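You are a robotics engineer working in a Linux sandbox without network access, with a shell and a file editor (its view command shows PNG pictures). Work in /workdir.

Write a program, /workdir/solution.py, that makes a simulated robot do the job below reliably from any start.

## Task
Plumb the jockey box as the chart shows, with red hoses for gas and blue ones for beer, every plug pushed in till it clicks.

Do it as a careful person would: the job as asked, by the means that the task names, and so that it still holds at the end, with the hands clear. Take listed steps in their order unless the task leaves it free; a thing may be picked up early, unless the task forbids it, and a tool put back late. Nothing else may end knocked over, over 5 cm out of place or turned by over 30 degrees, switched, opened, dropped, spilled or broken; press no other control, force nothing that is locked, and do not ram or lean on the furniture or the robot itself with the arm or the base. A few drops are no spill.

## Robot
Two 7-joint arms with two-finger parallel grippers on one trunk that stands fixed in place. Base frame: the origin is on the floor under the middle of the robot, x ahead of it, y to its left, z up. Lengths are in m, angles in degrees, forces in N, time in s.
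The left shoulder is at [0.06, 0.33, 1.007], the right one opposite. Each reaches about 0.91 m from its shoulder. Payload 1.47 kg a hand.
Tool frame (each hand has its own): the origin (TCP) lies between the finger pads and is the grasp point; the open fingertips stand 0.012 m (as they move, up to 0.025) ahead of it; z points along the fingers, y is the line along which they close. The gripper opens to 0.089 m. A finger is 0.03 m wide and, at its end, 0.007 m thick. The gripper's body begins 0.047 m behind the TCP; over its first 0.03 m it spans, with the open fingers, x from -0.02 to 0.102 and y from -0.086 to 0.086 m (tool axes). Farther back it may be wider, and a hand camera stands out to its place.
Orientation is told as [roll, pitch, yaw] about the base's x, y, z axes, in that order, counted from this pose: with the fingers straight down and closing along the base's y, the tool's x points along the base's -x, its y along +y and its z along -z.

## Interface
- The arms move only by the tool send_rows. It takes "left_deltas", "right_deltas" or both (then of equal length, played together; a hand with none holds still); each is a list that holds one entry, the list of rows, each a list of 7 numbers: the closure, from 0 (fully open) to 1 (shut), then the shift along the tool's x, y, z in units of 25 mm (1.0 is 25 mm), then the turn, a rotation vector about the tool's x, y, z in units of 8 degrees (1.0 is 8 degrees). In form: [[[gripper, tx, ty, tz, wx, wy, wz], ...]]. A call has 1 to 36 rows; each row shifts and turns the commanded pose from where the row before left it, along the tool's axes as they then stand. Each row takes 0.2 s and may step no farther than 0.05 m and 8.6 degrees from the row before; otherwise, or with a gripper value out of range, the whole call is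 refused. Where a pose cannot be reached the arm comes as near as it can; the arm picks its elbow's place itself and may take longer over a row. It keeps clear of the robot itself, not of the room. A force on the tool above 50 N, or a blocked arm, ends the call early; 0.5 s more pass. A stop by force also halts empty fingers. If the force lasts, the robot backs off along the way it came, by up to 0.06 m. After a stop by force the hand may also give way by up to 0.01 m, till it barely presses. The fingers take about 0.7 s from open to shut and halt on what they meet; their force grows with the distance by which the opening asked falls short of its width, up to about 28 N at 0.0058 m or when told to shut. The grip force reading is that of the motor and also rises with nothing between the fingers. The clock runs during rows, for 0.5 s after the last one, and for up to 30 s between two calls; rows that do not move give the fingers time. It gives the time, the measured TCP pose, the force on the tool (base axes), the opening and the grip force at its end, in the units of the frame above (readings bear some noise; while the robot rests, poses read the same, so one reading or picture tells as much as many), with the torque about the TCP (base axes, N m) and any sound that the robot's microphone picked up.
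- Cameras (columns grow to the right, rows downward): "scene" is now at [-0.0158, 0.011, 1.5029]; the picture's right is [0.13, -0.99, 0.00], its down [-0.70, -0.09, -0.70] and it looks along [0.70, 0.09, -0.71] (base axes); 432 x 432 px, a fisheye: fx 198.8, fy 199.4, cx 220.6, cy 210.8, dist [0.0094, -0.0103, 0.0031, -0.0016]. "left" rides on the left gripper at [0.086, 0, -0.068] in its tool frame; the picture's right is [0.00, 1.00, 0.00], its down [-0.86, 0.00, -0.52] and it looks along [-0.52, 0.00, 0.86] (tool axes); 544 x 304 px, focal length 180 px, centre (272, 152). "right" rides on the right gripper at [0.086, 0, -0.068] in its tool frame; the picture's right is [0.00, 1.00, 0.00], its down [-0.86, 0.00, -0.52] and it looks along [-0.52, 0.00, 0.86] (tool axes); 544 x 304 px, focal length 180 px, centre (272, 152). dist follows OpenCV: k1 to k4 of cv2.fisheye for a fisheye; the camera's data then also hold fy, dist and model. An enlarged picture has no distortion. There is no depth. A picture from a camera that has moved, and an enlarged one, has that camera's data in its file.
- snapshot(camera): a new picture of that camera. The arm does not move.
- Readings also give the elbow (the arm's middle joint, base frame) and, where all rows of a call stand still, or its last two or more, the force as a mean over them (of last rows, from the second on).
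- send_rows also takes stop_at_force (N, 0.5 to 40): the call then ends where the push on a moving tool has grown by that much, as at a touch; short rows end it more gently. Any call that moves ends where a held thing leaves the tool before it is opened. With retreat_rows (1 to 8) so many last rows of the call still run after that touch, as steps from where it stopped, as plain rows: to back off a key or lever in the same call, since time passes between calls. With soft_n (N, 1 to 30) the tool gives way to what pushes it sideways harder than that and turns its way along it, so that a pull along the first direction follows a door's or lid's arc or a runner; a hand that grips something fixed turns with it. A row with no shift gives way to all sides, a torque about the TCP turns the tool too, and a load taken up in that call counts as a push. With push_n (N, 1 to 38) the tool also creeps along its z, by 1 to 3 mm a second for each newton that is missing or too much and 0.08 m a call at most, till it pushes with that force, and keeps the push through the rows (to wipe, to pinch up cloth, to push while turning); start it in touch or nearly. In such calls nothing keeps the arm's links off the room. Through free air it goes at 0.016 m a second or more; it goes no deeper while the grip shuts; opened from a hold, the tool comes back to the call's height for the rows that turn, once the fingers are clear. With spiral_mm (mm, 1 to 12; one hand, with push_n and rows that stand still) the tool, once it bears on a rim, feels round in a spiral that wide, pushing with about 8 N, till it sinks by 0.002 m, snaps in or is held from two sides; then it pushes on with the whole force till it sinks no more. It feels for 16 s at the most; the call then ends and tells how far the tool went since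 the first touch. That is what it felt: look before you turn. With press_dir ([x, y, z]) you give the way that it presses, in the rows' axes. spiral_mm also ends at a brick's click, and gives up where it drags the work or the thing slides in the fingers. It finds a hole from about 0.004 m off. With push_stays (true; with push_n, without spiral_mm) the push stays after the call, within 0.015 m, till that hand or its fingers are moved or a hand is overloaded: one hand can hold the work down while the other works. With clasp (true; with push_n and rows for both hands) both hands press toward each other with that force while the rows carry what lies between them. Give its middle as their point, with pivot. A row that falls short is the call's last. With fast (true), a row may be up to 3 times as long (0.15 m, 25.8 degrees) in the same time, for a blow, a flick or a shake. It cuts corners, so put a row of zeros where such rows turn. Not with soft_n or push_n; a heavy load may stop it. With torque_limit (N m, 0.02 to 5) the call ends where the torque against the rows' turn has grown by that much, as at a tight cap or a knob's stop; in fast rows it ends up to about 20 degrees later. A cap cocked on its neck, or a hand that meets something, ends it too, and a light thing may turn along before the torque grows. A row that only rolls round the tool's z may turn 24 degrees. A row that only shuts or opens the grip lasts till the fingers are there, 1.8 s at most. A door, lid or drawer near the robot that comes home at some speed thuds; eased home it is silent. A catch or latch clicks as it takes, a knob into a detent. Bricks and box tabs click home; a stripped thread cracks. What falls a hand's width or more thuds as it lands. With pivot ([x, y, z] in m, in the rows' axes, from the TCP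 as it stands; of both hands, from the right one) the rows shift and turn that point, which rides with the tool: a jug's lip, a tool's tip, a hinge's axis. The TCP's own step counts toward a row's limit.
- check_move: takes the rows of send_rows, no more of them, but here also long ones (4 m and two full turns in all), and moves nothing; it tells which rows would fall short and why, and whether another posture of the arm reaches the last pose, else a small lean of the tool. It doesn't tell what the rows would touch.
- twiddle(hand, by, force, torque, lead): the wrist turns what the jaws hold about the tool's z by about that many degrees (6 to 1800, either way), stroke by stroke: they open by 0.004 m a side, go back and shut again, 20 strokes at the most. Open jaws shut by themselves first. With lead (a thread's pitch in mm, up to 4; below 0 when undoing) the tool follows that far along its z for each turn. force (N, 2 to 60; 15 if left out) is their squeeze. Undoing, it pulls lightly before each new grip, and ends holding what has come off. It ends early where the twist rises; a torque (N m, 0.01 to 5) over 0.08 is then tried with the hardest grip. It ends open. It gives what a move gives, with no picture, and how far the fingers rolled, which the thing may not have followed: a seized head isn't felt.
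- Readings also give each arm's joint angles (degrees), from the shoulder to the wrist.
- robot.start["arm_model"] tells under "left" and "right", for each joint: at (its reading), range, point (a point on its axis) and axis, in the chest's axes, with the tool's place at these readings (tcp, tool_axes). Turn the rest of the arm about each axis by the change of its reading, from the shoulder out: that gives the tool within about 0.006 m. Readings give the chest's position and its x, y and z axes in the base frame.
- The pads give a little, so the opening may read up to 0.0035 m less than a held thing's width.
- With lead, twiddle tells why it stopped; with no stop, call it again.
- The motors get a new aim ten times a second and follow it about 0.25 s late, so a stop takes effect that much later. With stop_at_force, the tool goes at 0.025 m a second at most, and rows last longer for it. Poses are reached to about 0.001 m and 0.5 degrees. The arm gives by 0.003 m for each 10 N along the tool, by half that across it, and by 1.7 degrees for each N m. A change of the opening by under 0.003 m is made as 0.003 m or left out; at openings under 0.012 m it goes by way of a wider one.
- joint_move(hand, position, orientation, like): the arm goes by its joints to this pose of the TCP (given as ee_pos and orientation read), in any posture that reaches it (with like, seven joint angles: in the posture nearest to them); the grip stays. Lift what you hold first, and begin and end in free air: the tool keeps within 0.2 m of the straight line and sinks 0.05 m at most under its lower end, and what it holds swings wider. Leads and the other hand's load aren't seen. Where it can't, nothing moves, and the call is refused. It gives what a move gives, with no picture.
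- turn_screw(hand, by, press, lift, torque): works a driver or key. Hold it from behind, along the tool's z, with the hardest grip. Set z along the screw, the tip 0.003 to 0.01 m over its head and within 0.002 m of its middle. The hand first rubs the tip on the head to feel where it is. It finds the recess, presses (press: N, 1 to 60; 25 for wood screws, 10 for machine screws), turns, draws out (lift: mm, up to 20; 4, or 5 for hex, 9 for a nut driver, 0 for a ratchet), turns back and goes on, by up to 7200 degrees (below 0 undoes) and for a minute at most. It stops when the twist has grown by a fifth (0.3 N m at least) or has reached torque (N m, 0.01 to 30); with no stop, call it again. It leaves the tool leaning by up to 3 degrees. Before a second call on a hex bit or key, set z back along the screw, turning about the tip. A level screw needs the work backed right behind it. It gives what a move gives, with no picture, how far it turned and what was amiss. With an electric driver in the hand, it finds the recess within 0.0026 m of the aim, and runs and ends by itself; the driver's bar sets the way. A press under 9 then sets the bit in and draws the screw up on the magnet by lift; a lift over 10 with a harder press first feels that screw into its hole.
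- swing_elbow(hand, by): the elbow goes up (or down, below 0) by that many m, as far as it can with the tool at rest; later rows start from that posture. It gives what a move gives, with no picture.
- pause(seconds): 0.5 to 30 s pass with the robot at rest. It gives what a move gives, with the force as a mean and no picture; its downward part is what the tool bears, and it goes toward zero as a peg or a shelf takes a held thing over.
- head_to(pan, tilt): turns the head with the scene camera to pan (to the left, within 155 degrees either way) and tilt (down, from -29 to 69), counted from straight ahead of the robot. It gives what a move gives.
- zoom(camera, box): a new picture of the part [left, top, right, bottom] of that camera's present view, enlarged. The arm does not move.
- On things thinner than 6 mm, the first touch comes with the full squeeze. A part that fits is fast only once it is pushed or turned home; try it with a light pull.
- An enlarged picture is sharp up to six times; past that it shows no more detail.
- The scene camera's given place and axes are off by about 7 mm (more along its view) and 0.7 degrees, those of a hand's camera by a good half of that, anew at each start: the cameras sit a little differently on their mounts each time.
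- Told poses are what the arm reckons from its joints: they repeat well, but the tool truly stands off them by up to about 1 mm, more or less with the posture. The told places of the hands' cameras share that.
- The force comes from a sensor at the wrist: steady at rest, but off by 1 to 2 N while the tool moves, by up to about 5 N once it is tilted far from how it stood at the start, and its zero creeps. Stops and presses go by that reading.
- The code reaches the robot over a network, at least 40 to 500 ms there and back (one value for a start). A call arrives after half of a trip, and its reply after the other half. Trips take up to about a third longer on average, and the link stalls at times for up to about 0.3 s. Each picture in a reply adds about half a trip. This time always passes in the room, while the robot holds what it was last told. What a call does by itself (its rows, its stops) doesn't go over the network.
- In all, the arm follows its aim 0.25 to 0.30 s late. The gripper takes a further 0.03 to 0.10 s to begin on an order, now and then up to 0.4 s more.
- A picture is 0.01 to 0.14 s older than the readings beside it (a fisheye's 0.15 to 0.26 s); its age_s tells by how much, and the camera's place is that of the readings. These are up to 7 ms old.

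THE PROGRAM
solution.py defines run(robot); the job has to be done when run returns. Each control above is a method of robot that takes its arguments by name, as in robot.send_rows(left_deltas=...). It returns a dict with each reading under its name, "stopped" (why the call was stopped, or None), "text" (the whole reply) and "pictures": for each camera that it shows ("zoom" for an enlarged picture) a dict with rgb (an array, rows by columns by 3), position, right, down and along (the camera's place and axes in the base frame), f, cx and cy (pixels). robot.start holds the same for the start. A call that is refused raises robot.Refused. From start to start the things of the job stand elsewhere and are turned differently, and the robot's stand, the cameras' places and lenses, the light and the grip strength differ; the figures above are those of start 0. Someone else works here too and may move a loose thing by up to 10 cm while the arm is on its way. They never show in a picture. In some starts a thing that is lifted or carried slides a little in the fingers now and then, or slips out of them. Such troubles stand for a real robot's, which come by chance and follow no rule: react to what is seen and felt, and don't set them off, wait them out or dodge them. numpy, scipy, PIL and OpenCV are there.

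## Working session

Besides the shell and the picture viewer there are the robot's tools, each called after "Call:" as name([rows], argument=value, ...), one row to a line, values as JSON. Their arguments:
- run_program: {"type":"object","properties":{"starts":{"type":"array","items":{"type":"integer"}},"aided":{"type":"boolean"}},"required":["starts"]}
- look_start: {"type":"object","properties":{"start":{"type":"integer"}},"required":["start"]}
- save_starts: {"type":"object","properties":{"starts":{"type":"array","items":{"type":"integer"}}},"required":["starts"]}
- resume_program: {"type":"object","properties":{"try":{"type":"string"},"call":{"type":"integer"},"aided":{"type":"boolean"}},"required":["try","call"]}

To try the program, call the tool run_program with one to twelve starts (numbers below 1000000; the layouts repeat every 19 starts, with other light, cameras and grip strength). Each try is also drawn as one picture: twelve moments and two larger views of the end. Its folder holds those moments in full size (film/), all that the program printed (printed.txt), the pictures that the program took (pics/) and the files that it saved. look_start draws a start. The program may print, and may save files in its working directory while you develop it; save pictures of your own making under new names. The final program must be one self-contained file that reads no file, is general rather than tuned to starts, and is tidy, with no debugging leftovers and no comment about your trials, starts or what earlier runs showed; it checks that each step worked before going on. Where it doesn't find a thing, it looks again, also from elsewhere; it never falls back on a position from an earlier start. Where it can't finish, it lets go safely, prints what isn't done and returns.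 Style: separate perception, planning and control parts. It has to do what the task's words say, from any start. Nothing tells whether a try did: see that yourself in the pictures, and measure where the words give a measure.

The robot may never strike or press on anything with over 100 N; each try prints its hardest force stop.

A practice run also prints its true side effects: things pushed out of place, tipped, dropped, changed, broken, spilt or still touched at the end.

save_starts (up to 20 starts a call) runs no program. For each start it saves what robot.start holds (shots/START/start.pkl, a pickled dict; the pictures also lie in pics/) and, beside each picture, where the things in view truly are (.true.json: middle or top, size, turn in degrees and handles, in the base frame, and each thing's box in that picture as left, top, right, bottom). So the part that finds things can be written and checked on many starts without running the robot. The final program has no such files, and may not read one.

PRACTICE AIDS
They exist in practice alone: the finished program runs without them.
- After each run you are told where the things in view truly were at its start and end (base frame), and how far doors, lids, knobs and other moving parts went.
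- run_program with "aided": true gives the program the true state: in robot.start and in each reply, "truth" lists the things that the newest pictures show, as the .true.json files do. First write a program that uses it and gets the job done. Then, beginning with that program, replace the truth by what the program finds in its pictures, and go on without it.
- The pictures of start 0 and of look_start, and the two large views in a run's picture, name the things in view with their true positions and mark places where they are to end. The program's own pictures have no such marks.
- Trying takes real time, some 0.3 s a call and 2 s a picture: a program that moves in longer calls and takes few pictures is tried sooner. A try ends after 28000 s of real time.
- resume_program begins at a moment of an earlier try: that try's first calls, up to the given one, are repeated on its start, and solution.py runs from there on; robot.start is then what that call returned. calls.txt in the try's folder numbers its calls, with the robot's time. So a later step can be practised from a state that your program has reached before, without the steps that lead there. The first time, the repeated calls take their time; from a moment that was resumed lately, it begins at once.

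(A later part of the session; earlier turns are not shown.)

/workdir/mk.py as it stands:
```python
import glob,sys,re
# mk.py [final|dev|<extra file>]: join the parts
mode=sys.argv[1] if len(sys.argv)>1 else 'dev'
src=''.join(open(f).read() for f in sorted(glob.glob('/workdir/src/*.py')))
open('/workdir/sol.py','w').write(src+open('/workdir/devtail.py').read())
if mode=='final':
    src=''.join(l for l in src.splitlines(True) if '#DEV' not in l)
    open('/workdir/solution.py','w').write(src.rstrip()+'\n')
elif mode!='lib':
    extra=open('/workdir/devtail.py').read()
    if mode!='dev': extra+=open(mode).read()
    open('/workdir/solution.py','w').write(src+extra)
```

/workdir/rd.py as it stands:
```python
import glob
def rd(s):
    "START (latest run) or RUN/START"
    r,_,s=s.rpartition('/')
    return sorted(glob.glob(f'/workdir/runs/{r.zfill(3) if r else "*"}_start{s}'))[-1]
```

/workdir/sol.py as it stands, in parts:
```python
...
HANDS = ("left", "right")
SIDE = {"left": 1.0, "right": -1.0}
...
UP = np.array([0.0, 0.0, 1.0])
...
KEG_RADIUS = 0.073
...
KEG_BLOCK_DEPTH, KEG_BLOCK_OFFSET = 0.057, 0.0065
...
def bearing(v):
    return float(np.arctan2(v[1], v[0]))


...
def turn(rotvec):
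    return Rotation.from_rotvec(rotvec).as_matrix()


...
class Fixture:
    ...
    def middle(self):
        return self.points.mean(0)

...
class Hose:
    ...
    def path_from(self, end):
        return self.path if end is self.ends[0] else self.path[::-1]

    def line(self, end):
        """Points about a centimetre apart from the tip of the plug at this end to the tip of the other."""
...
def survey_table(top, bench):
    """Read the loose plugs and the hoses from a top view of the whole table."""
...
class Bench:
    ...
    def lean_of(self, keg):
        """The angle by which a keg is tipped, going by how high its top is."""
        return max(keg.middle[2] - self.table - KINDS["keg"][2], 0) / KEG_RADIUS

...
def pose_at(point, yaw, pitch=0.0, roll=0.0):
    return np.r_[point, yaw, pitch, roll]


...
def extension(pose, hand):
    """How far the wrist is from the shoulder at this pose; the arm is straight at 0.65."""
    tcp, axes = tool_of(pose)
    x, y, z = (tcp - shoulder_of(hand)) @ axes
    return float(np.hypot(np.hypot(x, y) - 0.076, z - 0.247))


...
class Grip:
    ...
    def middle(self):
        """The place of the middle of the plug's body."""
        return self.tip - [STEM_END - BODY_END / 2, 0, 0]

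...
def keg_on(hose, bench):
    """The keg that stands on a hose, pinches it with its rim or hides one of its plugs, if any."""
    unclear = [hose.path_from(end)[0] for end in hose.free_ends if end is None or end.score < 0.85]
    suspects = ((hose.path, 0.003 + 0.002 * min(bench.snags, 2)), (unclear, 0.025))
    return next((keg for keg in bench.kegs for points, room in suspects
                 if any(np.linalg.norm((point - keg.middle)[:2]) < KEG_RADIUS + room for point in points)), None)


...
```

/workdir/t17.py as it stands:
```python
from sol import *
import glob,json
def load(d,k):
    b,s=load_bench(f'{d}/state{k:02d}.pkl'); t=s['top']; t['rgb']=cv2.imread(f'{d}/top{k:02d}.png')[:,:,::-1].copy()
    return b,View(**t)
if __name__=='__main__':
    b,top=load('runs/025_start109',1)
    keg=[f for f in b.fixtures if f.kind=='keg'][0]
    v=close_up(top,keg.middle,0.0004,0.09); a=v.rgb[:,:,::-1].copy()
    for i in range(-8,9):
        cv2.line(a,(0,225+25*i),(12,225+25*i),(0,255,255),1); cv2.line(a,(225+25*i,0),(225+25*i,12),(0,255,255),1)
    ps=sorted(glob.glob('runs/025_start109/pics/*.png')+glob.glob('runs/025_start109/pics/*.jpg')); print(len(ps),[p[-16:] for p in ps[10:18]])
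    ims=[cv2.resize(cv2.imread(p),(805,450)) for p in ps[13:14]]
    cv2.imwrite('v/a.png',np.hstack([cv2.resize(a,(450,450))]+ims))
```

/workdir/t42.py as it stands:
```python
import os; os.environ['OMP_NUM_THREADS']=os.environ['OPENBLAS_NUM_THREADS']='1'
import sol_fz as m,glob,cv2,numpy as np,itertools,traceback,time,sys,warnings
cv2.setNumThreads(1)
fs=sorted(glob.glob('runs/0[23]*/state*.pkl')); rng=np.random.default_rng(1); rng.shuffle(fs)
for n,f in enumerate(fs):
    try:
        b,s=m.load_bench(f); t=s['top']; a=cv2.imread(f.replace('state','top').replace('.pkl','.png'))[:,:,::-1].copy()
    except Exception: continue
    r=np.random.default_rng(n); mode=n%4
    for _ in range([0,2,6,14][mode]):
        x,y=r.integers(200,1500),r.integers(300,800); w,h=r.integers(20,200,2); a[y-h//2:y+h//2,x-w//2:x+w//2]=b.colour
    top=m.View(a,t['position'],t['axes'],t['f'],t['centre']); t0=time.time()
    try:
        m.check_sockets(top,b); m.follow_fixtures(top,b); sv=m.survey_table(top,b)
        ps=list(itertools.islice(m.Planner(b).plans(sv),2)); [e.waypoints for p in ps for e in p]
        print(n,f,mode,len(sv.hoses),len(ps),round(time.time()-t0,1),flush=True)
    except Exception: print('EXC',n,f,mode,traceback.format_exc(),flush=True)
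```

View /workdir/v/sc.png

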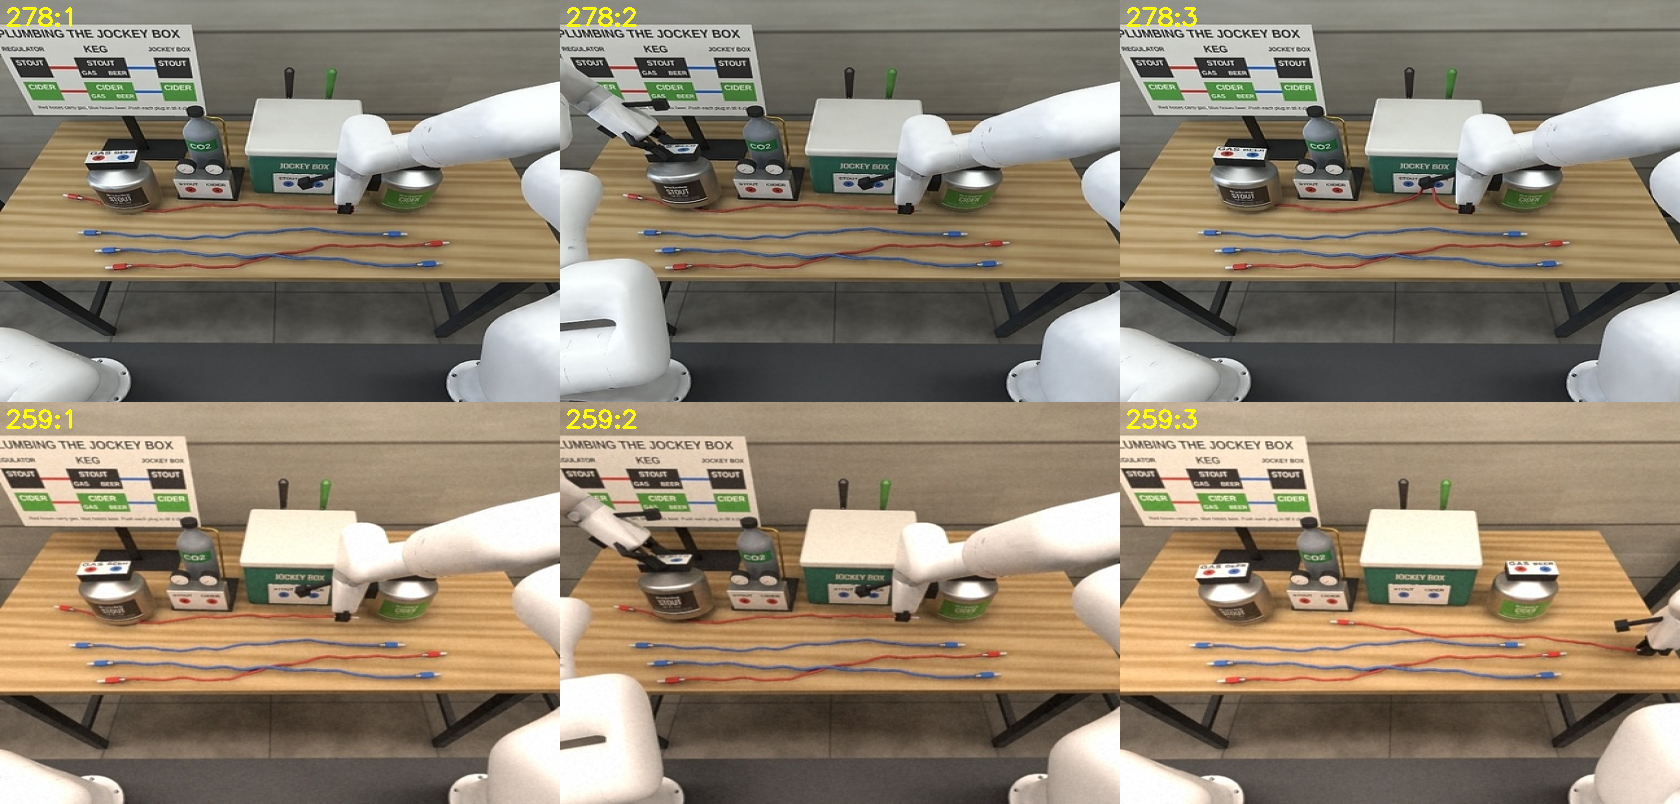

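View /workdir/v/sv.png

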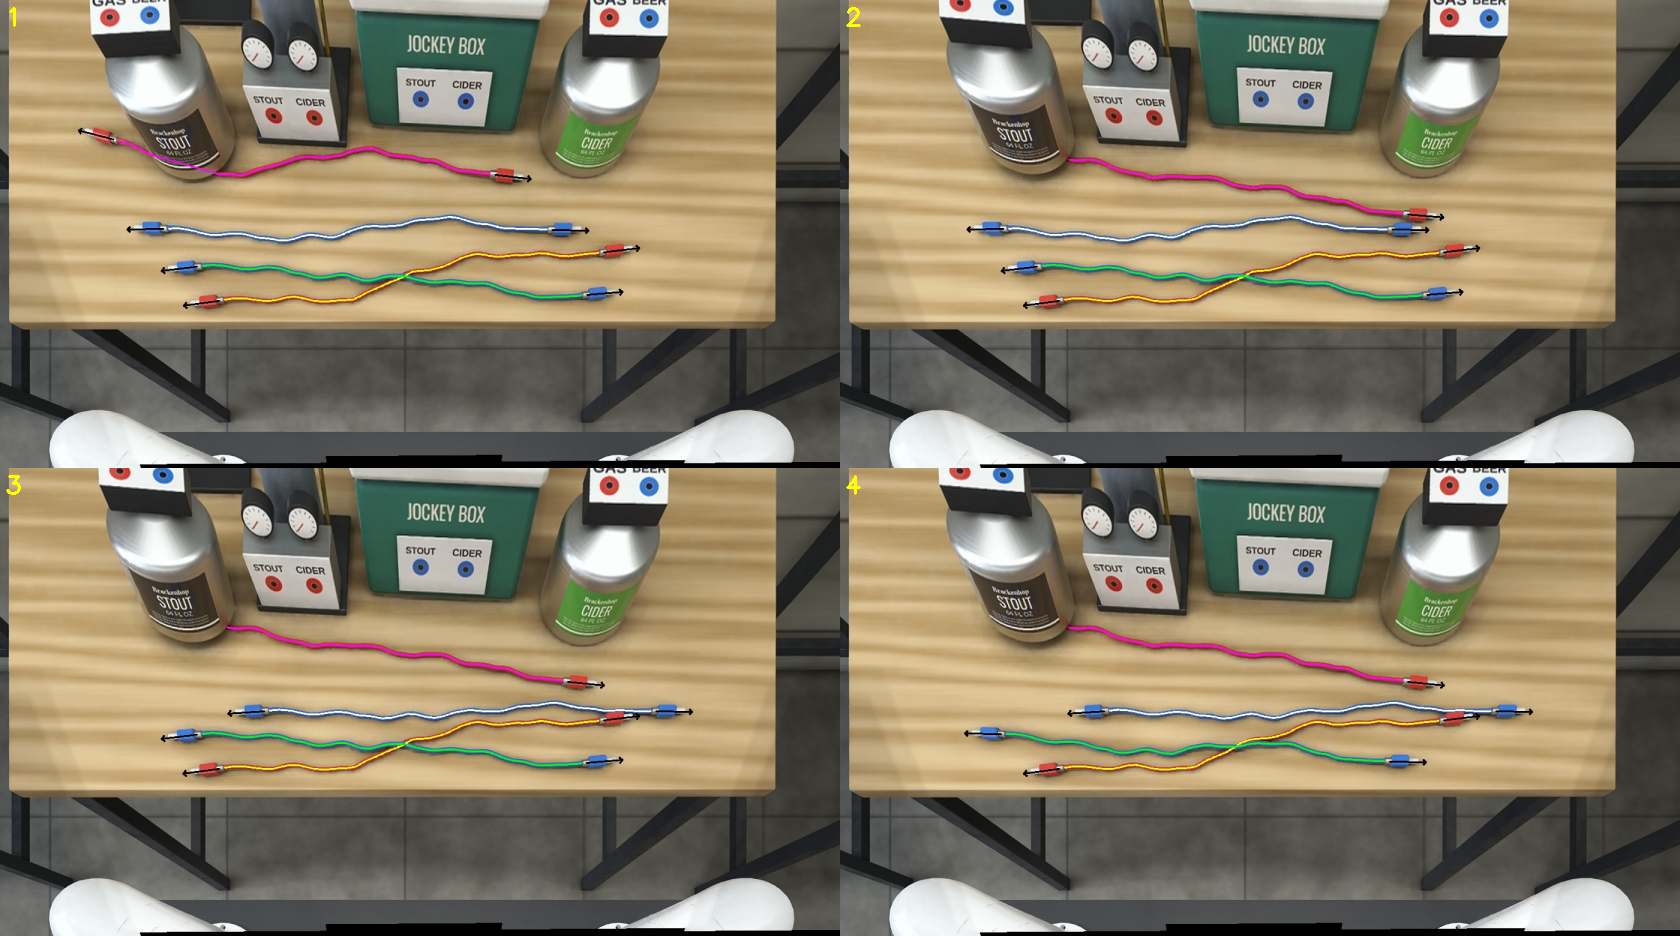

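```bash
cd /workdir && grep "t189.2\|t205.6" runs/041_start278/log.txt | cut -c150-900; sed -n 1,7p runs/041_start278/log.txt | cut -c1-250; awk '/^SURVEY 1 /,/^SURVEY 2 /' runs/040_start259/log.txt | cut -c1-200 | sed -n '/scene01/,$p'; sed -n 1,7p runs/040_start259/log.txt | cut -c1-250; grep -n "   follow" runs/041_start278/log.txt
```

```text
 10} ["stopped in row 11 (right hand): the force on the tool changed by as much as was asked; the commanded pose now lies on the row's line, as far along as the tool got"]
 10} ["stopped in row 8 (left hand): the force on the tool changed by as much as was asked; the commanded pose now lies on the row's line, as far along as the tool got"]
   t14.9 l [0.6577, 0.3659, 1.0684] [-0.1, 13.3, -170.1] F[0.2, 0.2, 0.5] T[-0.02, 0.03, 0.02] w0.0888 q[23, 14, -31, 86, 6, 69, 3]  
   t19.4 l [0.6556, 0.3662, 1.0651] [0.0, 18.1, 100.1] F[0.3, 0.0, -0.2] T[0.0, 0.03, -0.02] w0.0888 q[2, 27, -20, 65, 27, 92, -96]  
   t22.9 l [0.6574, 0.3661, 1.065] [0.8, 75.2, 95.5] F[0.4, -0.1, -0.2] T[-0.04, 0.02, -0.06] w0.0888 q[-26, 41, -6, 67, 71, 109, -115]  
   t26.1 l [0.6565, 0.3662, 1.0669] [-1.2, 74.8, 134.0] F[0.2, 0.0, 0.0] T[-0.03, 0.02, -0.01] w0.0888 q[-17, 5, -7, 118, 88, 65, -120]  
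   t30.9 l [0.5098, 0.05, 0.9521] [-0.1, -11.1, 42.0] F[0.3, 0.3, -0.2] T[-0.02, 0.03, 0.01] w0.0888 q[23, 10, 15, 106, -15, 64, -94]  
   t33.4 l [0.4589, 0.1945, 0.8926] [-0.1, -11.9, -3.4] F[0.2, -0.2, -0.4] T[0.03, 0.02, 0.01] w0.0888 q[17, -13, 4, 144, -4, 38, -160]  
   t59.5 l [0.2004, 0.5483, 1.1332] [0.2, -0.1, 45.0] F[0.0, 0.2, -0.2] T[-0.02, 0.02, 0.0] w0.0888 q[-3, -48, -27, 118, -21, 106, -163] {'stop_at_force': 8} 
   scene01 call 85
   t150.4 l [0.1998, 0.5501, 1.13] [-0.2, -0.1, 44.9] F[0.1, 0.2, -0.1] T[-0.03, 0.01, -0.01] w0.08 q[26, -62, -33, 116, -33, 118, -142]  
   t153.8 l [0.6089, 0.3779, 1.0593] [0.4, -8.5, 94.4] F[-0.1, -0.6, -0.7] T[0.08, 0.01, -0.01] w0.08 q[34, 20, -46, 79, 6, 86, -95]  
   t161.7 l [0.6697, 0.3817, 0.8988] [1.8, 34.1, 95.4] F[0.1, 0.6, 0.4] T[-0.04, 0.02, 0.01] w0.08 q[2, 41, -31, 75, 51, 87, -121] {'stop_at_force': 8} 
   t163.4 l [0.6693, 0.3818, 0.8991] [1.8, 34.1, 95.5] F[-0.2, 0.6, 0.3] T[-0.04, 0.01, 0.02] w0.0584 q[2, 41, -31, 75, 51, 87, -121]  
   t166.7 l [0.6968, 0.3842, 0.9053] [15.2, 33.5, 102.5] F[-7.9, -1.0, -2.3] T[-0.11, 0.04, -0.13] w0.058 q[-14, 70, -23, 21, 52, 111, -98] {'stop_at_force': 35} 
   scene02 call 91
   t201.8 r [0.4761, -0.5257, 0.7607] [-0.2, 0.0, -99.7] F[0.4, -0.8, -0.6] T[0.09, 0.05, 0.01] w0.0172 q[4, 19, -29, 130, 16, 35, -117] {'stop_at_force': 10} 
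   t203.6 r [0.476, -0.5252, 0.7469] [-0.3, 0.1, -99.7] F[0.3, -0.5, 0.0] T[0.05, 0.04, 0.01] w0.0172 q[3, 21, -27, 130, 18, 33, -118] {'stop_at_force': 4} ["stopped in row 4 (right hand): the force o
   t206.2 l [0.6618, 0.3851, 0.8955] [0.3, 34.4, 94.3] F[-7.3, 4.9, -0.4] T[-0.32, -0.06, -0.5] w0.058 q[6, 40, -36, 79, 54, 87, -125] {'stop_at_force': 10} 
   t208.1 l [0.6618, 0.385, 0.8955] [0.3, 34.4, 94.3] F[0.2, 0.3, 0.0] T[-0.04, 0.03, -0.01] w0.08 q[6, 40, -36, 79, 54, 87, -125]  
   t212.0 l [0.6617, 0.4259, 0.9622] [0.3, 34.4, 94.8] F[0.0, 0.4, 0.0] T[-0.05, 0.02, 0.01] w0.08 q[-2, 41, -35, 67, 52, 97, -121] {'stop_at_force': 8} 
   t234.8 l [0.1996, 0.5502, 1.1302] [0.1, -0.1, 44.8] F[0.2, -0.1, -0.3] T[0.01, 0.03, 0.0] w0.08 q[29, -64, -33, 116, -34, 119, -141] {'stop_at_force': 8} 
   scene03 call 100
   t236.9 r [0.4762, -0.5255, 0.747] [-0.3, 0.0, -99.7] F[0.2, 0.1, -0.2] T[-0.01, 0.03, 0.02] w0.0269 q[3, 21, -27, 130, 17, 33, -118]  
   t240.8 r [0.4763, -0.5267, 0.8268] [-0.2, 0.0, -99.7] F[0.1, 0.1, 0.0] T[-0.02, 0.02, 0.01] w0.0269 q[6, 9, -31, 128, 7, 44, -111] {'stop_at_force': 8} 
   t262.5 r [0.1991, -0.5503, 1.1285] [0.2, -0.3, -44.8] F[0.1, -0.1, -0.2] T[0.02, 0.01, 0.02] w0.0269 q[10, -54, -31, 118, -26, 110, -155] {'stop_at_force': 8} 
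   follow keg [[-4.5, 2.5], [-4.5, 2.6]]
SURVEY 2 call 115 {} ['r P(0.38,0.36,98,0.99)-P(0.46,-0.34,-83,0.99) 0.646 u1o0', 'r P(0.59,0.16,84,0.99)-P(0.47,-0.54,-100,0.98) 0.646 u0o0', 'b P(0.50,-0.25,-90,0.98)-P(0.50,0.46,90,0.97) 0.647 u0o0
   t14.8 l [0.6258, 0.3796, 1.0575] [-0.1, 12.9, -169.8] F[-0.1, -0.1, -0.4] T[0.03, -0.02, 0.01] w0.0888 q[21, 7, -27, 95, 2, 66, 4]  
   t18.7 l [0.6263, 0.3768, 1.0583] [-0.1, 18.2, 99.6] F[-0.2, 0.1, 0.2] T[-0.02, -0.02, 0.03] w0.0888 q[6, 20, -24, 76, 26, 88, -99]  
   t22.1 l [0.627, 0.375, 1.0571] [0.7, 75.1, 95.9] F[0.4, 0.8, -0.1] T[-0.03, 0.04, -0.03] w0.0888 q[-22, 36, -13, 76, 71, 112, -120]  
   t24.3 l [0.6266, 0.3767, 1.0585] [-0.3, 74.9, 134.9] F[-0.2, 0.3, 0.0] T[0.01, 0.02, 0.01] w0.0888 q[-13, 2, -14, 123, 88, 67, -122]  
   t29.1 l [0.4777, 0.0593, 0.9447] [-0.2, -11.6, 42.0] F[-0.4, -0.3, -0.3] T[0.05, -0.06, 0.01] w0.0888 q[23, 4, 15, 114, -14, 61, -93]  
   t31.5 l [0.4257, 0.2039, 0.8835] [0.1, -11.4, -3.2] F[-0.3, 0.1, -0.7] T[-0.01, -0.06, 0.0] w0.0888 q[21, -19, -1, 150, -6, 38, -158]  
   t56.3 l [0.2002, 0.5505, 1.1302] [-0.1, 0.1, 45.0] F[0.0, -0.1, 0.0] T[0.02, -0.01, 0.0] w0.0888 q[0, -49, -29, 118, -22, 106, -161] {'stop_at_force': 8} 
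65:   follow keg [[19.2, -13.4], [10.0, -18.1]]
315:   follow keg [[2.8, 5.5]]
792:   follow keg [[-3.2, -1.1]]
855:   follow keg [[-7.0, -3.1]]
906:   follow keg [[-3.9, -3.0]]
910:   follow keg [[-5.2, -3.2]]
977:   follow keg [[-3.3, -2.1]]
978:   follow keg [[-3.2, -1.8]]
1023:   follow keg [[-3.5, -2.0]]
1024:   follow keg [[-3.2, -1.7]]
1089:   follow keg [[-3.9, -2.0]]
1090:   follow keg [[-3.2, -1.8]]
1156:   follow keg [[-9.7, -7.1]]
1157:   follow keg [[-3.2, -1.7]]
1189:   follow keg [[-0.9, 4.3]]
1190:   follow keg [[-3.2, -1.7]]
1225:   follow keg [[6.1, 11.5]]
1226:   follow keg [[-3.2, -1.7]]
1295:   follow keg [[-28.9, -32.4]]
1296:   follow keg [[-3.2, -1.8]]
1328:   follow keg [[-4.9, 4.2]]
1329:   follow keg [[-3.2, -1.7]]
1367:   follow keg [[-5.6, 7.7]]
1368:   follow keg [[-3.2, -1.8]]
1406:   follow keg [[-3.5, 1.8]]
1407:   follow keg [[-3.2, -1.7]]
1439:   follow keg [[-5.2, 3.5]]
1440:   follow keg [[-3.2, -1.8]]
1478:   follow keg [[-3.9, 0.2]]
1479:   follow keg [[-3.2, -1.7]]
1518:   follow keg [[-9.7, 6.8]]
1519:   follow keg [[-3.2, -1.7]]
1552:   follow keg [[-2.4, 0.6]]
1553:   follow keg [[-3.2, -1.7]]
1591:   follow keg [[-9.6, 11.9]]
1592:   follow keg [[-3.2, -1.7]]
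1629:   follow keg [[2.0, 1.9]]
1630:   follow keg [[-3.2, -1.8]]
1666:   follow keg [[-0.4, 7.6]]
1667:   follow keg [[-3.2, -1.8]]
1709:   follow keg [[-1.9, -2.3]]
1710:   follow keg [[-3.2, -1.7]]
1749:   follow keg [[-10.2, 6.0]]
1750:   follow keg [[-3.2, -1.8]]
1795:   follow keg [[-3.2, -1.7]]
1844:   follow keg [[-3.2, -1.7]]
1869:   follow keg [[-3.2, -1.7]]
1958:   follow keg [[-3.2, -1.8]]
1987:   follow keg [[-3.2, -1.7]]
2015:   follow keg [[-3.2, -1.8]]
2041:   follow keg [[-3.2, -1.8]]
```

```bash
cd /workdir && for d in runs/03[0-9]_* runs/04*; do if grep -q TIP $d/log.txt 2>/dev/null; then s=${d##*start}; s=${s%%_*}; echo "$d L$((s%19)) $(awk '/^SURVEY/{if(p)exit} /TIP/{p=1} p&&/^PLAN/{printf "%s | ",$0} p&&/stop_at_force.: 35/{printf "%s %s %s %s %s %s | ",$6,$7,$8,$9,$10,$11} p&&/^TROUBLE|HOOKED/{printf "%s | ",$0}' $d/log.txt)"; fi; done | sort -k2,2 | cut -c1-220; grep -c EXC fuzz.txt; tail -3 fuzz.txt; pgrep -f t42.py
```

```text
runs/030_start134 L1 PLAN R r(0.39,-0.09,-92 TIP) o32 -> (0.33,-0.39,-102) | [13.0, 33.7, 102.8] F[-8.4, -0.3, -1.2] | 
runs/035_start153 L1 PLAN R r(0.39,-0.09,-92 TIP) o32 -> (0.33,-0.39,-102) | [12.9, 33.3, 103.3] F[-8.2, -0.1, 1.0] | 
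runs/036_start172 L1 PLAN R r(0.39,-0.09,-91 TIP) o32 -> (0.33,-0.37,-102) | [13.9, 33.5, 103.3] F[-7.5, -2.0, -2.4] | 
runs/037_start191 L1 PLAN R r(0.39,-0.09,-92 TIP) o32 -> (0.33,-0.37,-102) | [12.3, 33.8, 102.3] F[-6.7, -1.0, 0.5] | 
runs/038_start210 L1 PLAN R r(0.39,-0.09,-92 TIP) o32 -> (0.33,-0.39,-102) | [13.2, 33.5, 102.7] F[-9.3, -0.1, 0.3] | 
runs/041_start267 L1 PLAN R r(0.39,-0.09,-92 TIP) o32 -> (0.33,-0.39,-102) | [12.9, 33.5, 102.5] F[-8.0, 0.1, 0.1] | 
runs/035_start164 L12 PLAN R r(0.59,-0.13,-96,r17 TIP HI) o27 -> (0.42,-0.53,-103) | [14.2, 33.5, 102.1] F[-7.6, -0.5, -0.7] | 
runs/038_start221 L12 PLAN R r(0.59,-0.13,-97,r9 TIP HI) o27 -> (0.48,-0.53,-100) | [14.7, 33.4, 102.8] F[-7.8, -0.1, 1.0] | TROUBLE the right hand was stopped on its way | 
runs/040_start259 L12 PLAN R r(0.59,-0.14,-96,r9 TIP HI) o27 -> (0.48,-0.53,-100) | [15.2, 33.5, 102.5] F[-7.9, -1.0, -2.3] | 
runs/041_start278 L12 PLAN R r(0.59,-0.14,-97,r17 TIP HI) o27 -> (0.48,-0.53,-100) | [14.4, 33.2, 102.0] F[-7.0, 0.4, -2.2] | TROUBLE the right hand was stopped on its way | 
runs/030_start147 L14 PLAN L b(0.49,0.23,96,r-24 TIP HI) o27 -> (0.30,0.63,104) | [-17.6, 33.3, -100.9] F[-6.6, 0.6, -2.0] | 
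runs/037_start204 L14 PLAN L b(0.49,0.23,97,r-24 TIP HI) o23 -> (0.30,0.63,104) | [-17.1, 32.9, -101.1] F[-4.1, -1.3, -0.5] | TROUBLE the left hand was stopped on its way | 
runs/038_start223 L14 PLAN L b(0.49,0.23,97,r-24 TIP HI) o27 -> (0.30,0.61,104) | [-18.2, 32.9, -101.6] F[-6.1, 0.9, -2.1] | 
runs/040_start261 L14 PLAN L b(0.49,0.23,97,r-24 TIP HI) o27 -> (0.30,0.61,104) | [-18.2, 33.1, -101.2] F[-7.9, 0.2, 0.9] | 
runs/036_start177 L6 PLAN L b(0.56,0.19,92,r-24 TIP HI) o27 -> (0.53,0.55,93) | [-11.4, 33.4, -96.4] F[-7.8, -1.1, -0.5] | 
runs/037_start196 L6 PLAN L b(0.56,0.19,92,r-24 TIP HI) o27 -> (0.40,0.57,99) | [-12.1, 33.7, -96.1] F[-7.7, -0.9, 3.4] | 
runs/038_start215 L6 PLAN L b(0.56,0.19,92,r-24 TIP HI) o27 -> (0.52,0.57,93) | [-12.0, 33.7, -96.6] F[-9.9, -0.1, 0.9] | 
runs/039_start234 L6 PLAN L b(0.56,0.19,92,r-24 TIP HI) o27 -> (0.52,0.55,93) | [-11.9, 33.8, -96.7] F[-8.6, -2.0, 2.5] | 
runs/040_start253 L6 PLAN L b(0.56,0.19,92,r-24 TIP HI) o27 -> (0.52,0.55,93) | [-11.9, 33.9, -96.4] F[-8.2, -0.3, 0.4] | 
runs/041_start272 L6 PLAN L b(0.56,0.19,92,r-24 TIP HI) o27 -> (0.52,0.57,93) | [-11.6, 33.2, -96.4] F[-8.2, -1.6, 0.2] | 
0
1134 runs/028_start117/state01.pkl 2 4 2 3.0
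1135 runs/028_start118/state12.pkl 3 3 2 1.6
1136 runs/023_start92/state09.pkl 0 1 2 1.9
```

```bash
cd /workdir && python - <<'EOF'
import cv2,numpy as np
ims=[]
for d,k in (('041_start278',1),('041_start278',2),('041_start278',3),('040_start259',1),('040_start259',2),('040_start259',3)):
    a=cv2.imread(f'runs/{d}/scene{k:02d}.jpg'); h,w=a.shape[:2]
    ims.append(cv2.resize(a[int(.25*h):int(.62*h),int(.06*w):int(.42*w)],(560,420),interpolation=cv2.INTER_CUBIC))
print(h,w)
cv2.imwrite('v/a.png',np.vstack([np.hstack(ims[:3]),np.hstack(ims[3:])]))
EOF
```

```text
432 432
```

View /workdir/v/a.png

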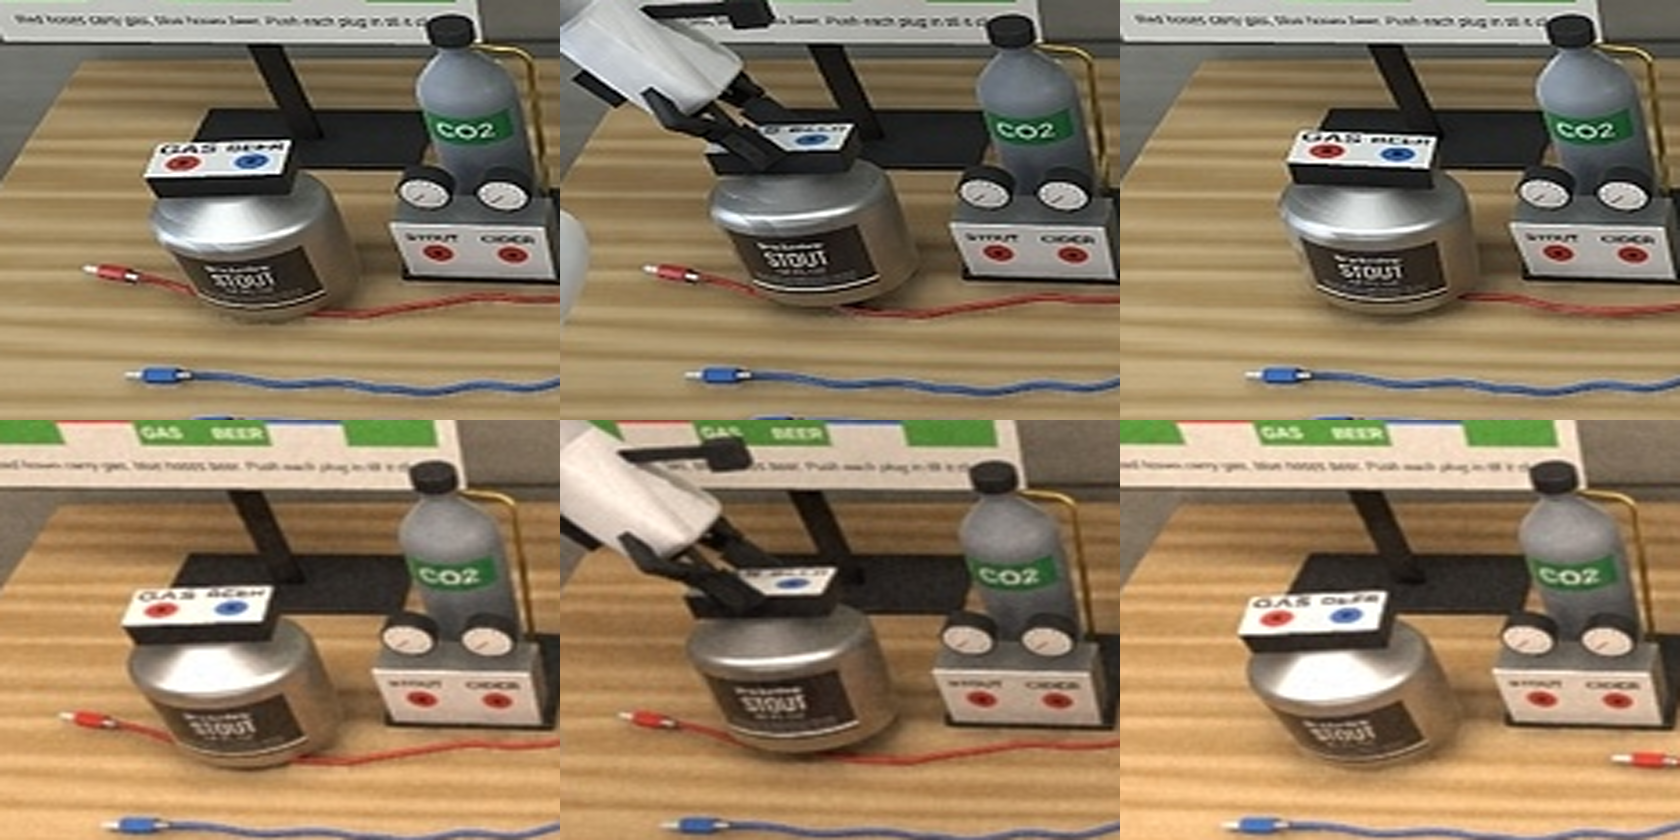

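```bash
cd /workdir && for d in 038_start221 037_start204; do echo $d; awk '/^SURVEY 1 /,/^SURVEY 3 /' runs/$d/log.txt | grep -v "   check" | sed -n '/scene01/,/^SURVEY 2/p' | cut -c1-250; python sm.py ${d##*start} | head -5| cut -c1-200; done; grep -h "stopped in row" runs/04*/log.txt runs/03[89]*/log.txt | grep "'stop_at_force': \(10\|6\)}" | awk '{print $2,$9,$10,$11,$15,$23,$24}' | head -70
```

```text
038_start221
   scene01 call 84
   t143.2 l [0.1998, 0.5497, 1.1299] [0.2, 0.0, 45.1] F[0.0, -0.3, -0.2] T[0.06, 0.0, -0.01] w0.0799 q[26, -62, -33, 116, -33, 118, -142]  
   t147.2 l [0.6078, 0.3773, 1.0631] [-0.2, -8.3, 94.3] F[-0.1, -0.7, -0.4] T[0.12, -0.02, -0.01] w0.0799 q[32, 19, -42, 79, 4, 86, -94]  
   t156.0 l [0.6682, 0.382, 0.8998] [3.4, 34.2, 96.3] F[-0.1, 0.2, 1.3] T[0.1, -0.01, 0.0] w0.0799 q[2, 42, -31, 74, 51, 89, -120] {'stop_at_force': 8} 
   t157.6 l [0.6691, 0.3811, 0.8998] [3.3, 34.2, 96.3] F[2.8, -0.5, 1.4] T[0.09, -0.01, 0.04] w0.0581 q[2, 42, -31, 74, 51, 88, -120]  
   t160.4 l [0.6943, 0.3846, 0.9058] [14.7, 33.4, 102.8] F[-7.8, -0.1, 1.0] T[0.32, -0.14, 0.1] w0.0581 q[-10, 62, -25, 35, 52, 107, -103] {'stop_at_force': 35} 
   scene02 call 90
   t175.3 r [0.5338, -0.1737, 0.979] [0.0, 0.2, -99.4] F[-0.3, 4.4, -2.7] T[0.1, -0.15, 0.01] w0.017 q[29, 4, -11, 106, 1, 69, -63] {'stop_at_force': 10} ["stopped in row 12 (right hand): the force on the tool changed by as much as was asked; the com
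   t189.5 r [0.5774, -0.1315, 0.7911] [0.1, 0.0, -96.9] F[-0.4, -0.6, -0.1] T[0.07, -0.04, -0.01] w0.017 q[28, 27, -8, 108, 5, 45, -65] {'stop_at_force': 10} 
   t191.9 l [0.6647, 0.3811, 0.901] [1.2, 34.1, 95.3] F[7.8, 0.1, 5.6] T[0.1, 0.54, 0.09] w0.0581 q[2, 39, -30, 78, 50, 86, -122] {'stop_at_force': 10} 
   t193.6 l [0.6643, 0.3807, 0.9014] [1.2, 34.0, 95.4] F[0.0, 0.2, 1.1] T[0.07, 0.0, -0.01] w0.0795 q[2, 39, -30, 78, 50, 85, -121]  
   t197.4 l [0.6586, 0.426, 0.9632] [0.5, 34.0, 95.0] F[-0.2, 0.6, 1.0] T[0.03, -0.01, -0.01] w0.0795 q[-4, 39, -30, 68, 48, 95, -120] {'stop_at_force': 8} 
   t220.1 l [0.1997, 0.551, 1.1279] [-0.4, -0.1, 45.1] F[0.3, -0.5, 0.0] T[0.08, 0.04, -0.01] w0.0795 q[23, -61, -33, 116, -32, 116, -145] {'stop_at_force': 8} 
TROUBLE the right hand was stopped on its way
   scene03 call 99
   t223.0 r [0.5842, -0.1346, 0.7643] [9.0, 0.1, -96.3] F[-0.8, -0.7, -0.2] T[0.05, -0.08, 0.02] w0.017 q[31, 27, -10, 116, 0, 29, -61] {'stop_at_force': 10} 
   t224.6 r [0.5859, -0.1346, 0.7471] [9.5, -0.4, -96.9] F[-0.3, -0.7, -0.1] T[0.05, -0.02, 0.01] w0.017 q[32, 30, -10, 116, 0, 27, -60] {'stop_at_force': 4} 
   t225.7 r [0.5856, -0.1342, 0.747] [9.5, -0.4, -96.9] F[-0.5, -0.5, 0.1] T[0.07, -0.05, 0.02] w0.0266 q[32, 30, -10, 116, 0, 27, -60]  
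   t229.5 r [0.5729, -0.1323, 0.8259] [9.5, -0.4, -96.9] F[0.0, -0.1, 0.1] T[0.02, 0.02, 0.0] w0.0266 q[33, 18, -11, 117, -3, 37, -58] {'stop_at_force': 8} 
   t262.4 r [0.2027, -0.5529, 1.1297] [0.1, 0.5, -44.7] F[-0.3, -0.2, -0.1] T[0.04, -0.02, 0.0] w0.0266 q[25, -61, -34, 115, -33, 117, -144] {'stop_at_force': 8} 
SURVEY 2 call 116 {} ['r P(0.38,0.37,97,0.99)-P(0.46,-0.33,-83,0.99) 0.647 u1o0', 'r P(0.57,-0.16,-117,0.98)-P(0.65,0.50,64,0.93) 0.647 u0o0', 'b P(0.50,-0.25,-90,0.99)-P(0.50,0.46,90,0.98) 0.647 u0o0', 'b P(0.39,-0.31,-84,0.99)-P(0.43,0.40,95,0.98) 
== 038_start221
 S1@67 R r(.59,-.13,-97,r9 TIP HI) o27>(.48,-.53,-100) !right hand was stopped on its way! s03
 S2@116 R r(.58,-.14,-297 flip TIP HI)>(.48,-.53,-280)
 S3@164 L r(.59,.14,84,r-9) o27>(.55,.55,90) & R r(.47,-.52,-101)>(.55,-.13,-90)
 S4@224 R b(.50,-.23,-90)>box-stout & L b(.50,.44,90)>keg-stout@120 P5+ P6+
037_start204
   scene01 call 87
   t141.2 r [0.2001, -0.55, 1.1296] [-0.3, 0.1, -45.1] F[0.2, 0.1, 0.0] T[-0.02, 0.05, 0.01] w0.0802 q[26, -62, -33, 116, -33, 118, -142]  
   t145.4 r [0.5871, -0.2646, 1.0634] [0.4, -8.3, -91.5] F[0.2, 0.1, 0.5] T[-0.01, 0.05, 0.01] w0.0802 q[34, 13, -27, 83, -2, 86, -81]  
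   t153.4 r [0.5883, -0.2645, 0.9005] [-6.3, 33.9, -95.7] F[0.5, -0.2, -1.1] T[0.13, 0.08, 0.04] w0.0802 q[16, 22, -27, 102, 45, 75, -116] {'stop_at_force': 8} 
   t155.2 r [0.5894, -0.2653, 0.9018] [-5.7, 34.0, -95.3] F[3.9, 0.1, -0.1] T[0.1, -0.08, 0.07] w0.0581 q[16, 22, -27, 102, 45, 75, -116]  
   t157.6 r [0.6149, -0.2662, 0.9069] [-17.1, 32.9, -101.1] F[-4.1, -1.3, -0.5] T[-0.19, -0.55, 0.08] w0.0581 q[10, 34, -25, 83, 44, 90, -108] {'stop_at_force': 35} 
   scene02 call 93
   t175.4 l [0.3756, 0.3048, 0.9799] [-0.1, 0.0, 103.5] F[0.2, 0.0, 0.0] T[0.0, 0.03, 0.0] w0.0 q[-4, -32, 7, 140, 4, 71, -76] {'stop_at_force': 10} ['heard: thud', 'stopped in row 13 (left hand): the held thing left the tool; the commanded pose is n
   t192.7 l [0.4568, 0.2175, 0.7874] [0.1, -0.1, 96.6] F[0.1, 0.1, 0.1] T[-0.02, 0.02, 0.0] w0.0 q[-1, 6, 17, 140, -3, 35, -65] {'stop_at_force': 10} 
   t194.8 r [0.5929, -0.2614, 0.9036] [-9.2, 33.5, -97.4] F[-0.7, -0.2, -2.8] T[-0.15, 0.41, 0.07] w0.0581 q[14, 24, -26, 98, 44, 78, -113] {'stop_at_force': 10} ["stopped in row 6 (right hand): the force on the tool changed by as much as was asked; 
   t196.3 r [0.5932, -0.2613, 0.9035] [-9.2, 33.4, -97.3] F[0.4, -0.3, -1.3] T[0.14, 0.08, 0.05] w0.0794 q[15, 24, -26, 98, 44, 78, -112]  
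   t200.1 r [0.6013, -0.3072, 0.9702] [-8.1, 34.0, -96.7] F[0.8, -0.2, -0.8] T[0.11, 0.11, 0.08] w0.0794 q[9, 23, -27, 89, 42, 88, -111] {'stop_at_force': 8} 
   t223.8 r [0.2003, -0.5507, 1.1307] [-0.1, 0.2, -45.2] F[0.2, -0.2, -0.2] T[0.04, 0.06, 0.01] w0.0794 q[24, -60, -33, 116, -32, 116, -145] {'stop_at_force': 8} 
TROUBLE the left hand was stopped on its way
   scene03 call 102
   t225.9 l [0.4571, 0.2173, 0.7877] [0.0, -0.1, 96.6] F[-0.1, 0.1, 0.0] T[-0.03, -0.01, 0.0] w0.0228 q[-1, 5, 17, 140, -3, 35, -65]  
   t229.7 l [0.4568, 0.2176, 0.8681] [0.0, -0.1, 96.6] F[-0.3, 0.3, 0.2] T[-0.05, -0.03, -0.01] w0.0228 q[-1, -5, 16, 136, 2, 49, -69] {'stop_at_force': 8} 
   t255.3 l [0.2006, 0.5491, 1.1294] [-0.2, 0.1, 45.1] F[0.0, 0.0, 0.2] T[-0.01, 0.0, 0.0] w0.0228 q[4, -51, -30, 118, -24, 107, -158] {'stop_at_force': 8} 
   follow keg [[4.2, 5.6], [7.5, 4.2]]
SURVEY 2 call 117 {} ['r P(0.37,-0.30,-89,0.99)-P(0.37,0.42,93,0.99) 0.648 u1', 'r P(0.45,-0.29,-93,0.99)-P(0.48,0.42,88,0.99) 0.647 u1', 'b P(0.31,0.26,94,1.00)-P(0.35,-0.45,-87,0.99) 0.648 u0', 'b P(0.35,0.38,105,0.99)-none 0.613 u0']
== 037_start204
 S1@67 L b(.49,.23,97,r-24 TIP HI) o23>(.30,.63,104) !left hand was stopped on its way! s03
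 S2@117 NONE L b(.35,.36,105,r-17 HI) o27>(.30,.61,103) !left hand was stopped on its way! s05
 S3@156 NONE L b(.35,.36,267,r17 flip HI) o27>(.37,.63,278) !left hand was stopped on its way! s07
 S4@198 R b(.35,-.43,-87 HI)>(.31,-.53,-91)
l F[0.1, -0.4, -0.7] w0.0 {'stop_at_force': 6}
r F[0.4, 0.0, -0.8] w0.0168 {'stop_at_force': 6}
l F[0.3, -0.2, -0.1] w0.0164 {'stop_at_force': 6}
r F[-0.1, -1.2, 0.3] w0.0 {'stop_at_force': 6}
r F[0.3, -0.5, 0.8] w0.058 {'stop_at_force': 10}
l F[0.7, 0.2, -0.8] w0.0164 {'stop_at_force': 6}
r F[0.4, -0.1, -0.2] w0.0 {'stop_at_force': 6}
l F[-0.9, 1.6, -0.4] w0.0165 {'stop_at_force': 6}
r F[-0.6, -0.4, -0.1] w0.0 {'stop_at_force': 6}
r F[0.5, 0.4, -0.1] w0.0175 {'stop_at_force': 10}
l F[2.8, -1.9, -0.9] w0.0581 {'stop_at_force': 10}
r F[0.5, 1.9, -0.5] w0.0175 {'stop_at_force': 6}
r F[-0.1, 1.0, -0.7] w0.0057 {'stop_at_force': 6}
r F[0.2, 1.5, -0.8] w0.0059 {'stop_at_force': 6}
r F[0.5, 1.8, -0.1] w0.0057 {'stop_at_force': 6}
l F[-0.5, 0.2, -0.2] w0.0059 {'stop_at_force': 6}
l F[2.1, -1.3, 0.4] w0.064 {'stop_at_force': 10}
l F[0.2, 1.6, -0.4] w0.0165 {'stop_at_force': 6}
l F[-1.3, -0.5, 2.8] w0.0659 {'stop_at_force': 10}
l F[-3.6, 0.5, 1.4] w0.0632 {'stop_at_force': 10}
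l F[-10.0, 1.8, 1.8] w0.0583 {'stop_at_force': 10}
r F[-0.9, 0.3, 1.6] w0.0165 {'stop_at_force': 6}
l F[3.1, -0.9, -1.2] w0.0167 {'stop_at_force': 6}
r F[-0.9, -0.1, 1.6] w0.0165 {'stop_at_force': 6}
l F[3.0, -0.9, -1.2] w0.0167 {'stop_at_force': 6}
r F[-1.1, 0.6, 1.1] w0.0165 {'stop_at_force': 10}
l F[7.9, -2.0, -2.8] w0.0167 {'stop_at_force': 10}
r F[-0.2, 4.2, 1.0] w0.0057 {'stop_at_force': 6}
r F[0.8, 7.5, -0.3] w0.0057 {'stop_at_force': 10}
r F[-1.0, 4.2, 0.7] w0.0057 {'stop_at_force': 6}
l F[-0.6, -0.2, -0.5] w0.0 {'stop_at_force': 6}
r F[-0.3, 4.4, -2.7] w0.017 {'stop_at_force': 10}
r F[0.1, -0.7, -0.1] w0.0 {'stop_at_force': 6}
l F[0.4, 0.2, 0.8] w0.0 {'stop_at_force': 6}
r F[-0.7, 0.1, -0.2] w0.0166 {'stop_at_force': 6}
l F[-1.2, 1.9, -0.2] w0.018 {'stop_at_force': 6}
r F[-0.9, 3.6, 1.0] w0.0175 {'stop_at_force': 6}
```

```bash
cd /workdir && python mk.py lib && cat > t43.py <<'EOF'
from t17 import *
for d in ('041_start267','041_start272','041_start278','040_start261'):
    b,top=load('runs/'+d,1); sv=survey_table(top,b)
    for h in sv.hoses:
        keg=keg_on(h,b)
        if not keg: continue
        hand=HANDS[int(keg.middle[1]<0)]; lean=b.lean_of(keg); hinge=np.cross(UP,keg.back)
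        pivot=keg.middle+turn(lean*hinge)@(KEG_RADIUS*keg.back-0.166*UP); c=pivot-KEG_RADIUS*keg.back
        stuck=min(h.ends,key=lambda e:np.linalg.norm(h.path_from(e)[0]-keg.middle)); line=h.line(stuck)
        print(d,hand,'lean',np.degrees(lean).round(1),'centre',c.round(3),'back',np.degrees(bearing(keg.back)).round(1))
        loc=np.column_stack([(line-c)@keg.back,(line-c)@hinge]); print((loc[[0,3,6,9,12,15,18,21,24,27,30,40,50,75]]*1000).round().astype(int).tolist())
        grip=(KEG_BLOCK_OFFSET-KEG_RADIUS)*keg.back+0.156*UP
        for ang in (15,20):
            a=np.radians(ang)
            print('  ',ang,[(p,round(extension(pose_at(pivot+turn(a*hinge)@grip,bearing(keg.back)+SIDE[hand]*np.pi/2,p,SIDE[hand]*a),hand),3)) for p in (-0.6,-0.3,0,0.3,0.6,0.9,1.2,1.4)])
EOF
python t43.py
```

```text
041_start267 left lean 1.9 centre [0.554 0.424 0.741] back 5.5
[[-2, 184], [-8, 155], [-15, 125], [-26, 98], [-40, 71], [-51, 43], [-61, 15], [-71, -14], [-80, -42], [-91, -70], [-93, -100], [-119, -196], [-148, -291], [-216, -530]]
   15 [(-0.6, 0.561), (-0.3, 0.57), (0, 0.577), (0.3, 0.582), (0.6, 0.585), (0.9, 0.586), (1.2, 0.583), (1.4, 0.58)]
   20 [(-0.6, 0.594), (-0.3, 0.606), (0, 0.614), (0.3, 0.618), (0.6, 0.618), (0.9, 0.613), (1.2, 0.604), (1.4, 0.596)]
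041_start272 right lean 1.1 centre [ 0.662 -0.324  0.74 ] back -0.1
[[-80, -195], [-79, -165], [-79, -135], [-80, -104], [-81, -74], [-78, -44], [-76, -14], [-71, 15], [-74, 45], [-77, 75], [-85, 104], [-101, 203], [-113, 301], [-106, 550]]
   15 [(-0.6, 0.668), (-0.3, 0.672), (0, 0.672), (0.3, 0.67), (0.6, 0.665), (0.9, 0.658), (1.2, 0.65), (1.4, 0.644)]
   20 [(-0.6, 0.702), (-0.3, 0.708), (0, 0.71), (0.3, 0.707), (0.6, 0.699), (0.9, 0.687), (1.2, 0.672), (1.4, 0.662)]
041_start278 left lean 1.8 centre [0.656 0.38  0.74 ] back 4.4
[[17, 175], [9, 146], [1, 117], [-13, 91], [-27, 64], [-37, 36], [-48, 8], [-58, -20], [-66, -49], [-68, -79], [-62, -108], [-50, -206], [-45, -304], [-115, -543]]
   15 [(-0.6, 0.662), (-0.3, 0.666), (0, 0.668), (0.3, 0.667), (0.6, 0.663), (0.9, 0.658), (1.2, 0.65), (1.4, 0.644)]
   20 [(-0.6, 0.695), (-0.3, 0.703), (0, 0.706), (0.3, 0.704), (0.6, 0.697), (0.9, 0.686), (1.2, 0.672), (1.4, 0.662)]
040_start261 right lean 3.0 centre [ 0.575 -0.263  0.741] back -1.8
[[-4, -211], [-6, -181], [-8, -151], [-10, -121], [-14, -92], [-16, -62], [-18, -32], [-19, -2], [-21, 28], [-22, 58], [-32, 86], [-62, 180], [-85, 276], [-102, 523]]
   15 [(-0.6, 0.609), (-0.3, 0.602), (0, 0.591), (0.3, 0.579), (0.6, 0.565), (0.9, 0.552), (1.2, 0.54), (1.4, 0.533)]
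   20 [(-0.6, 0.641), (-0.3, 0.637), (0, 0.629), (0.3, 0.615), (0.6, 0.599), (0.9, 0.581), (1.2, 0.562), (1.4, 0.551)]
```

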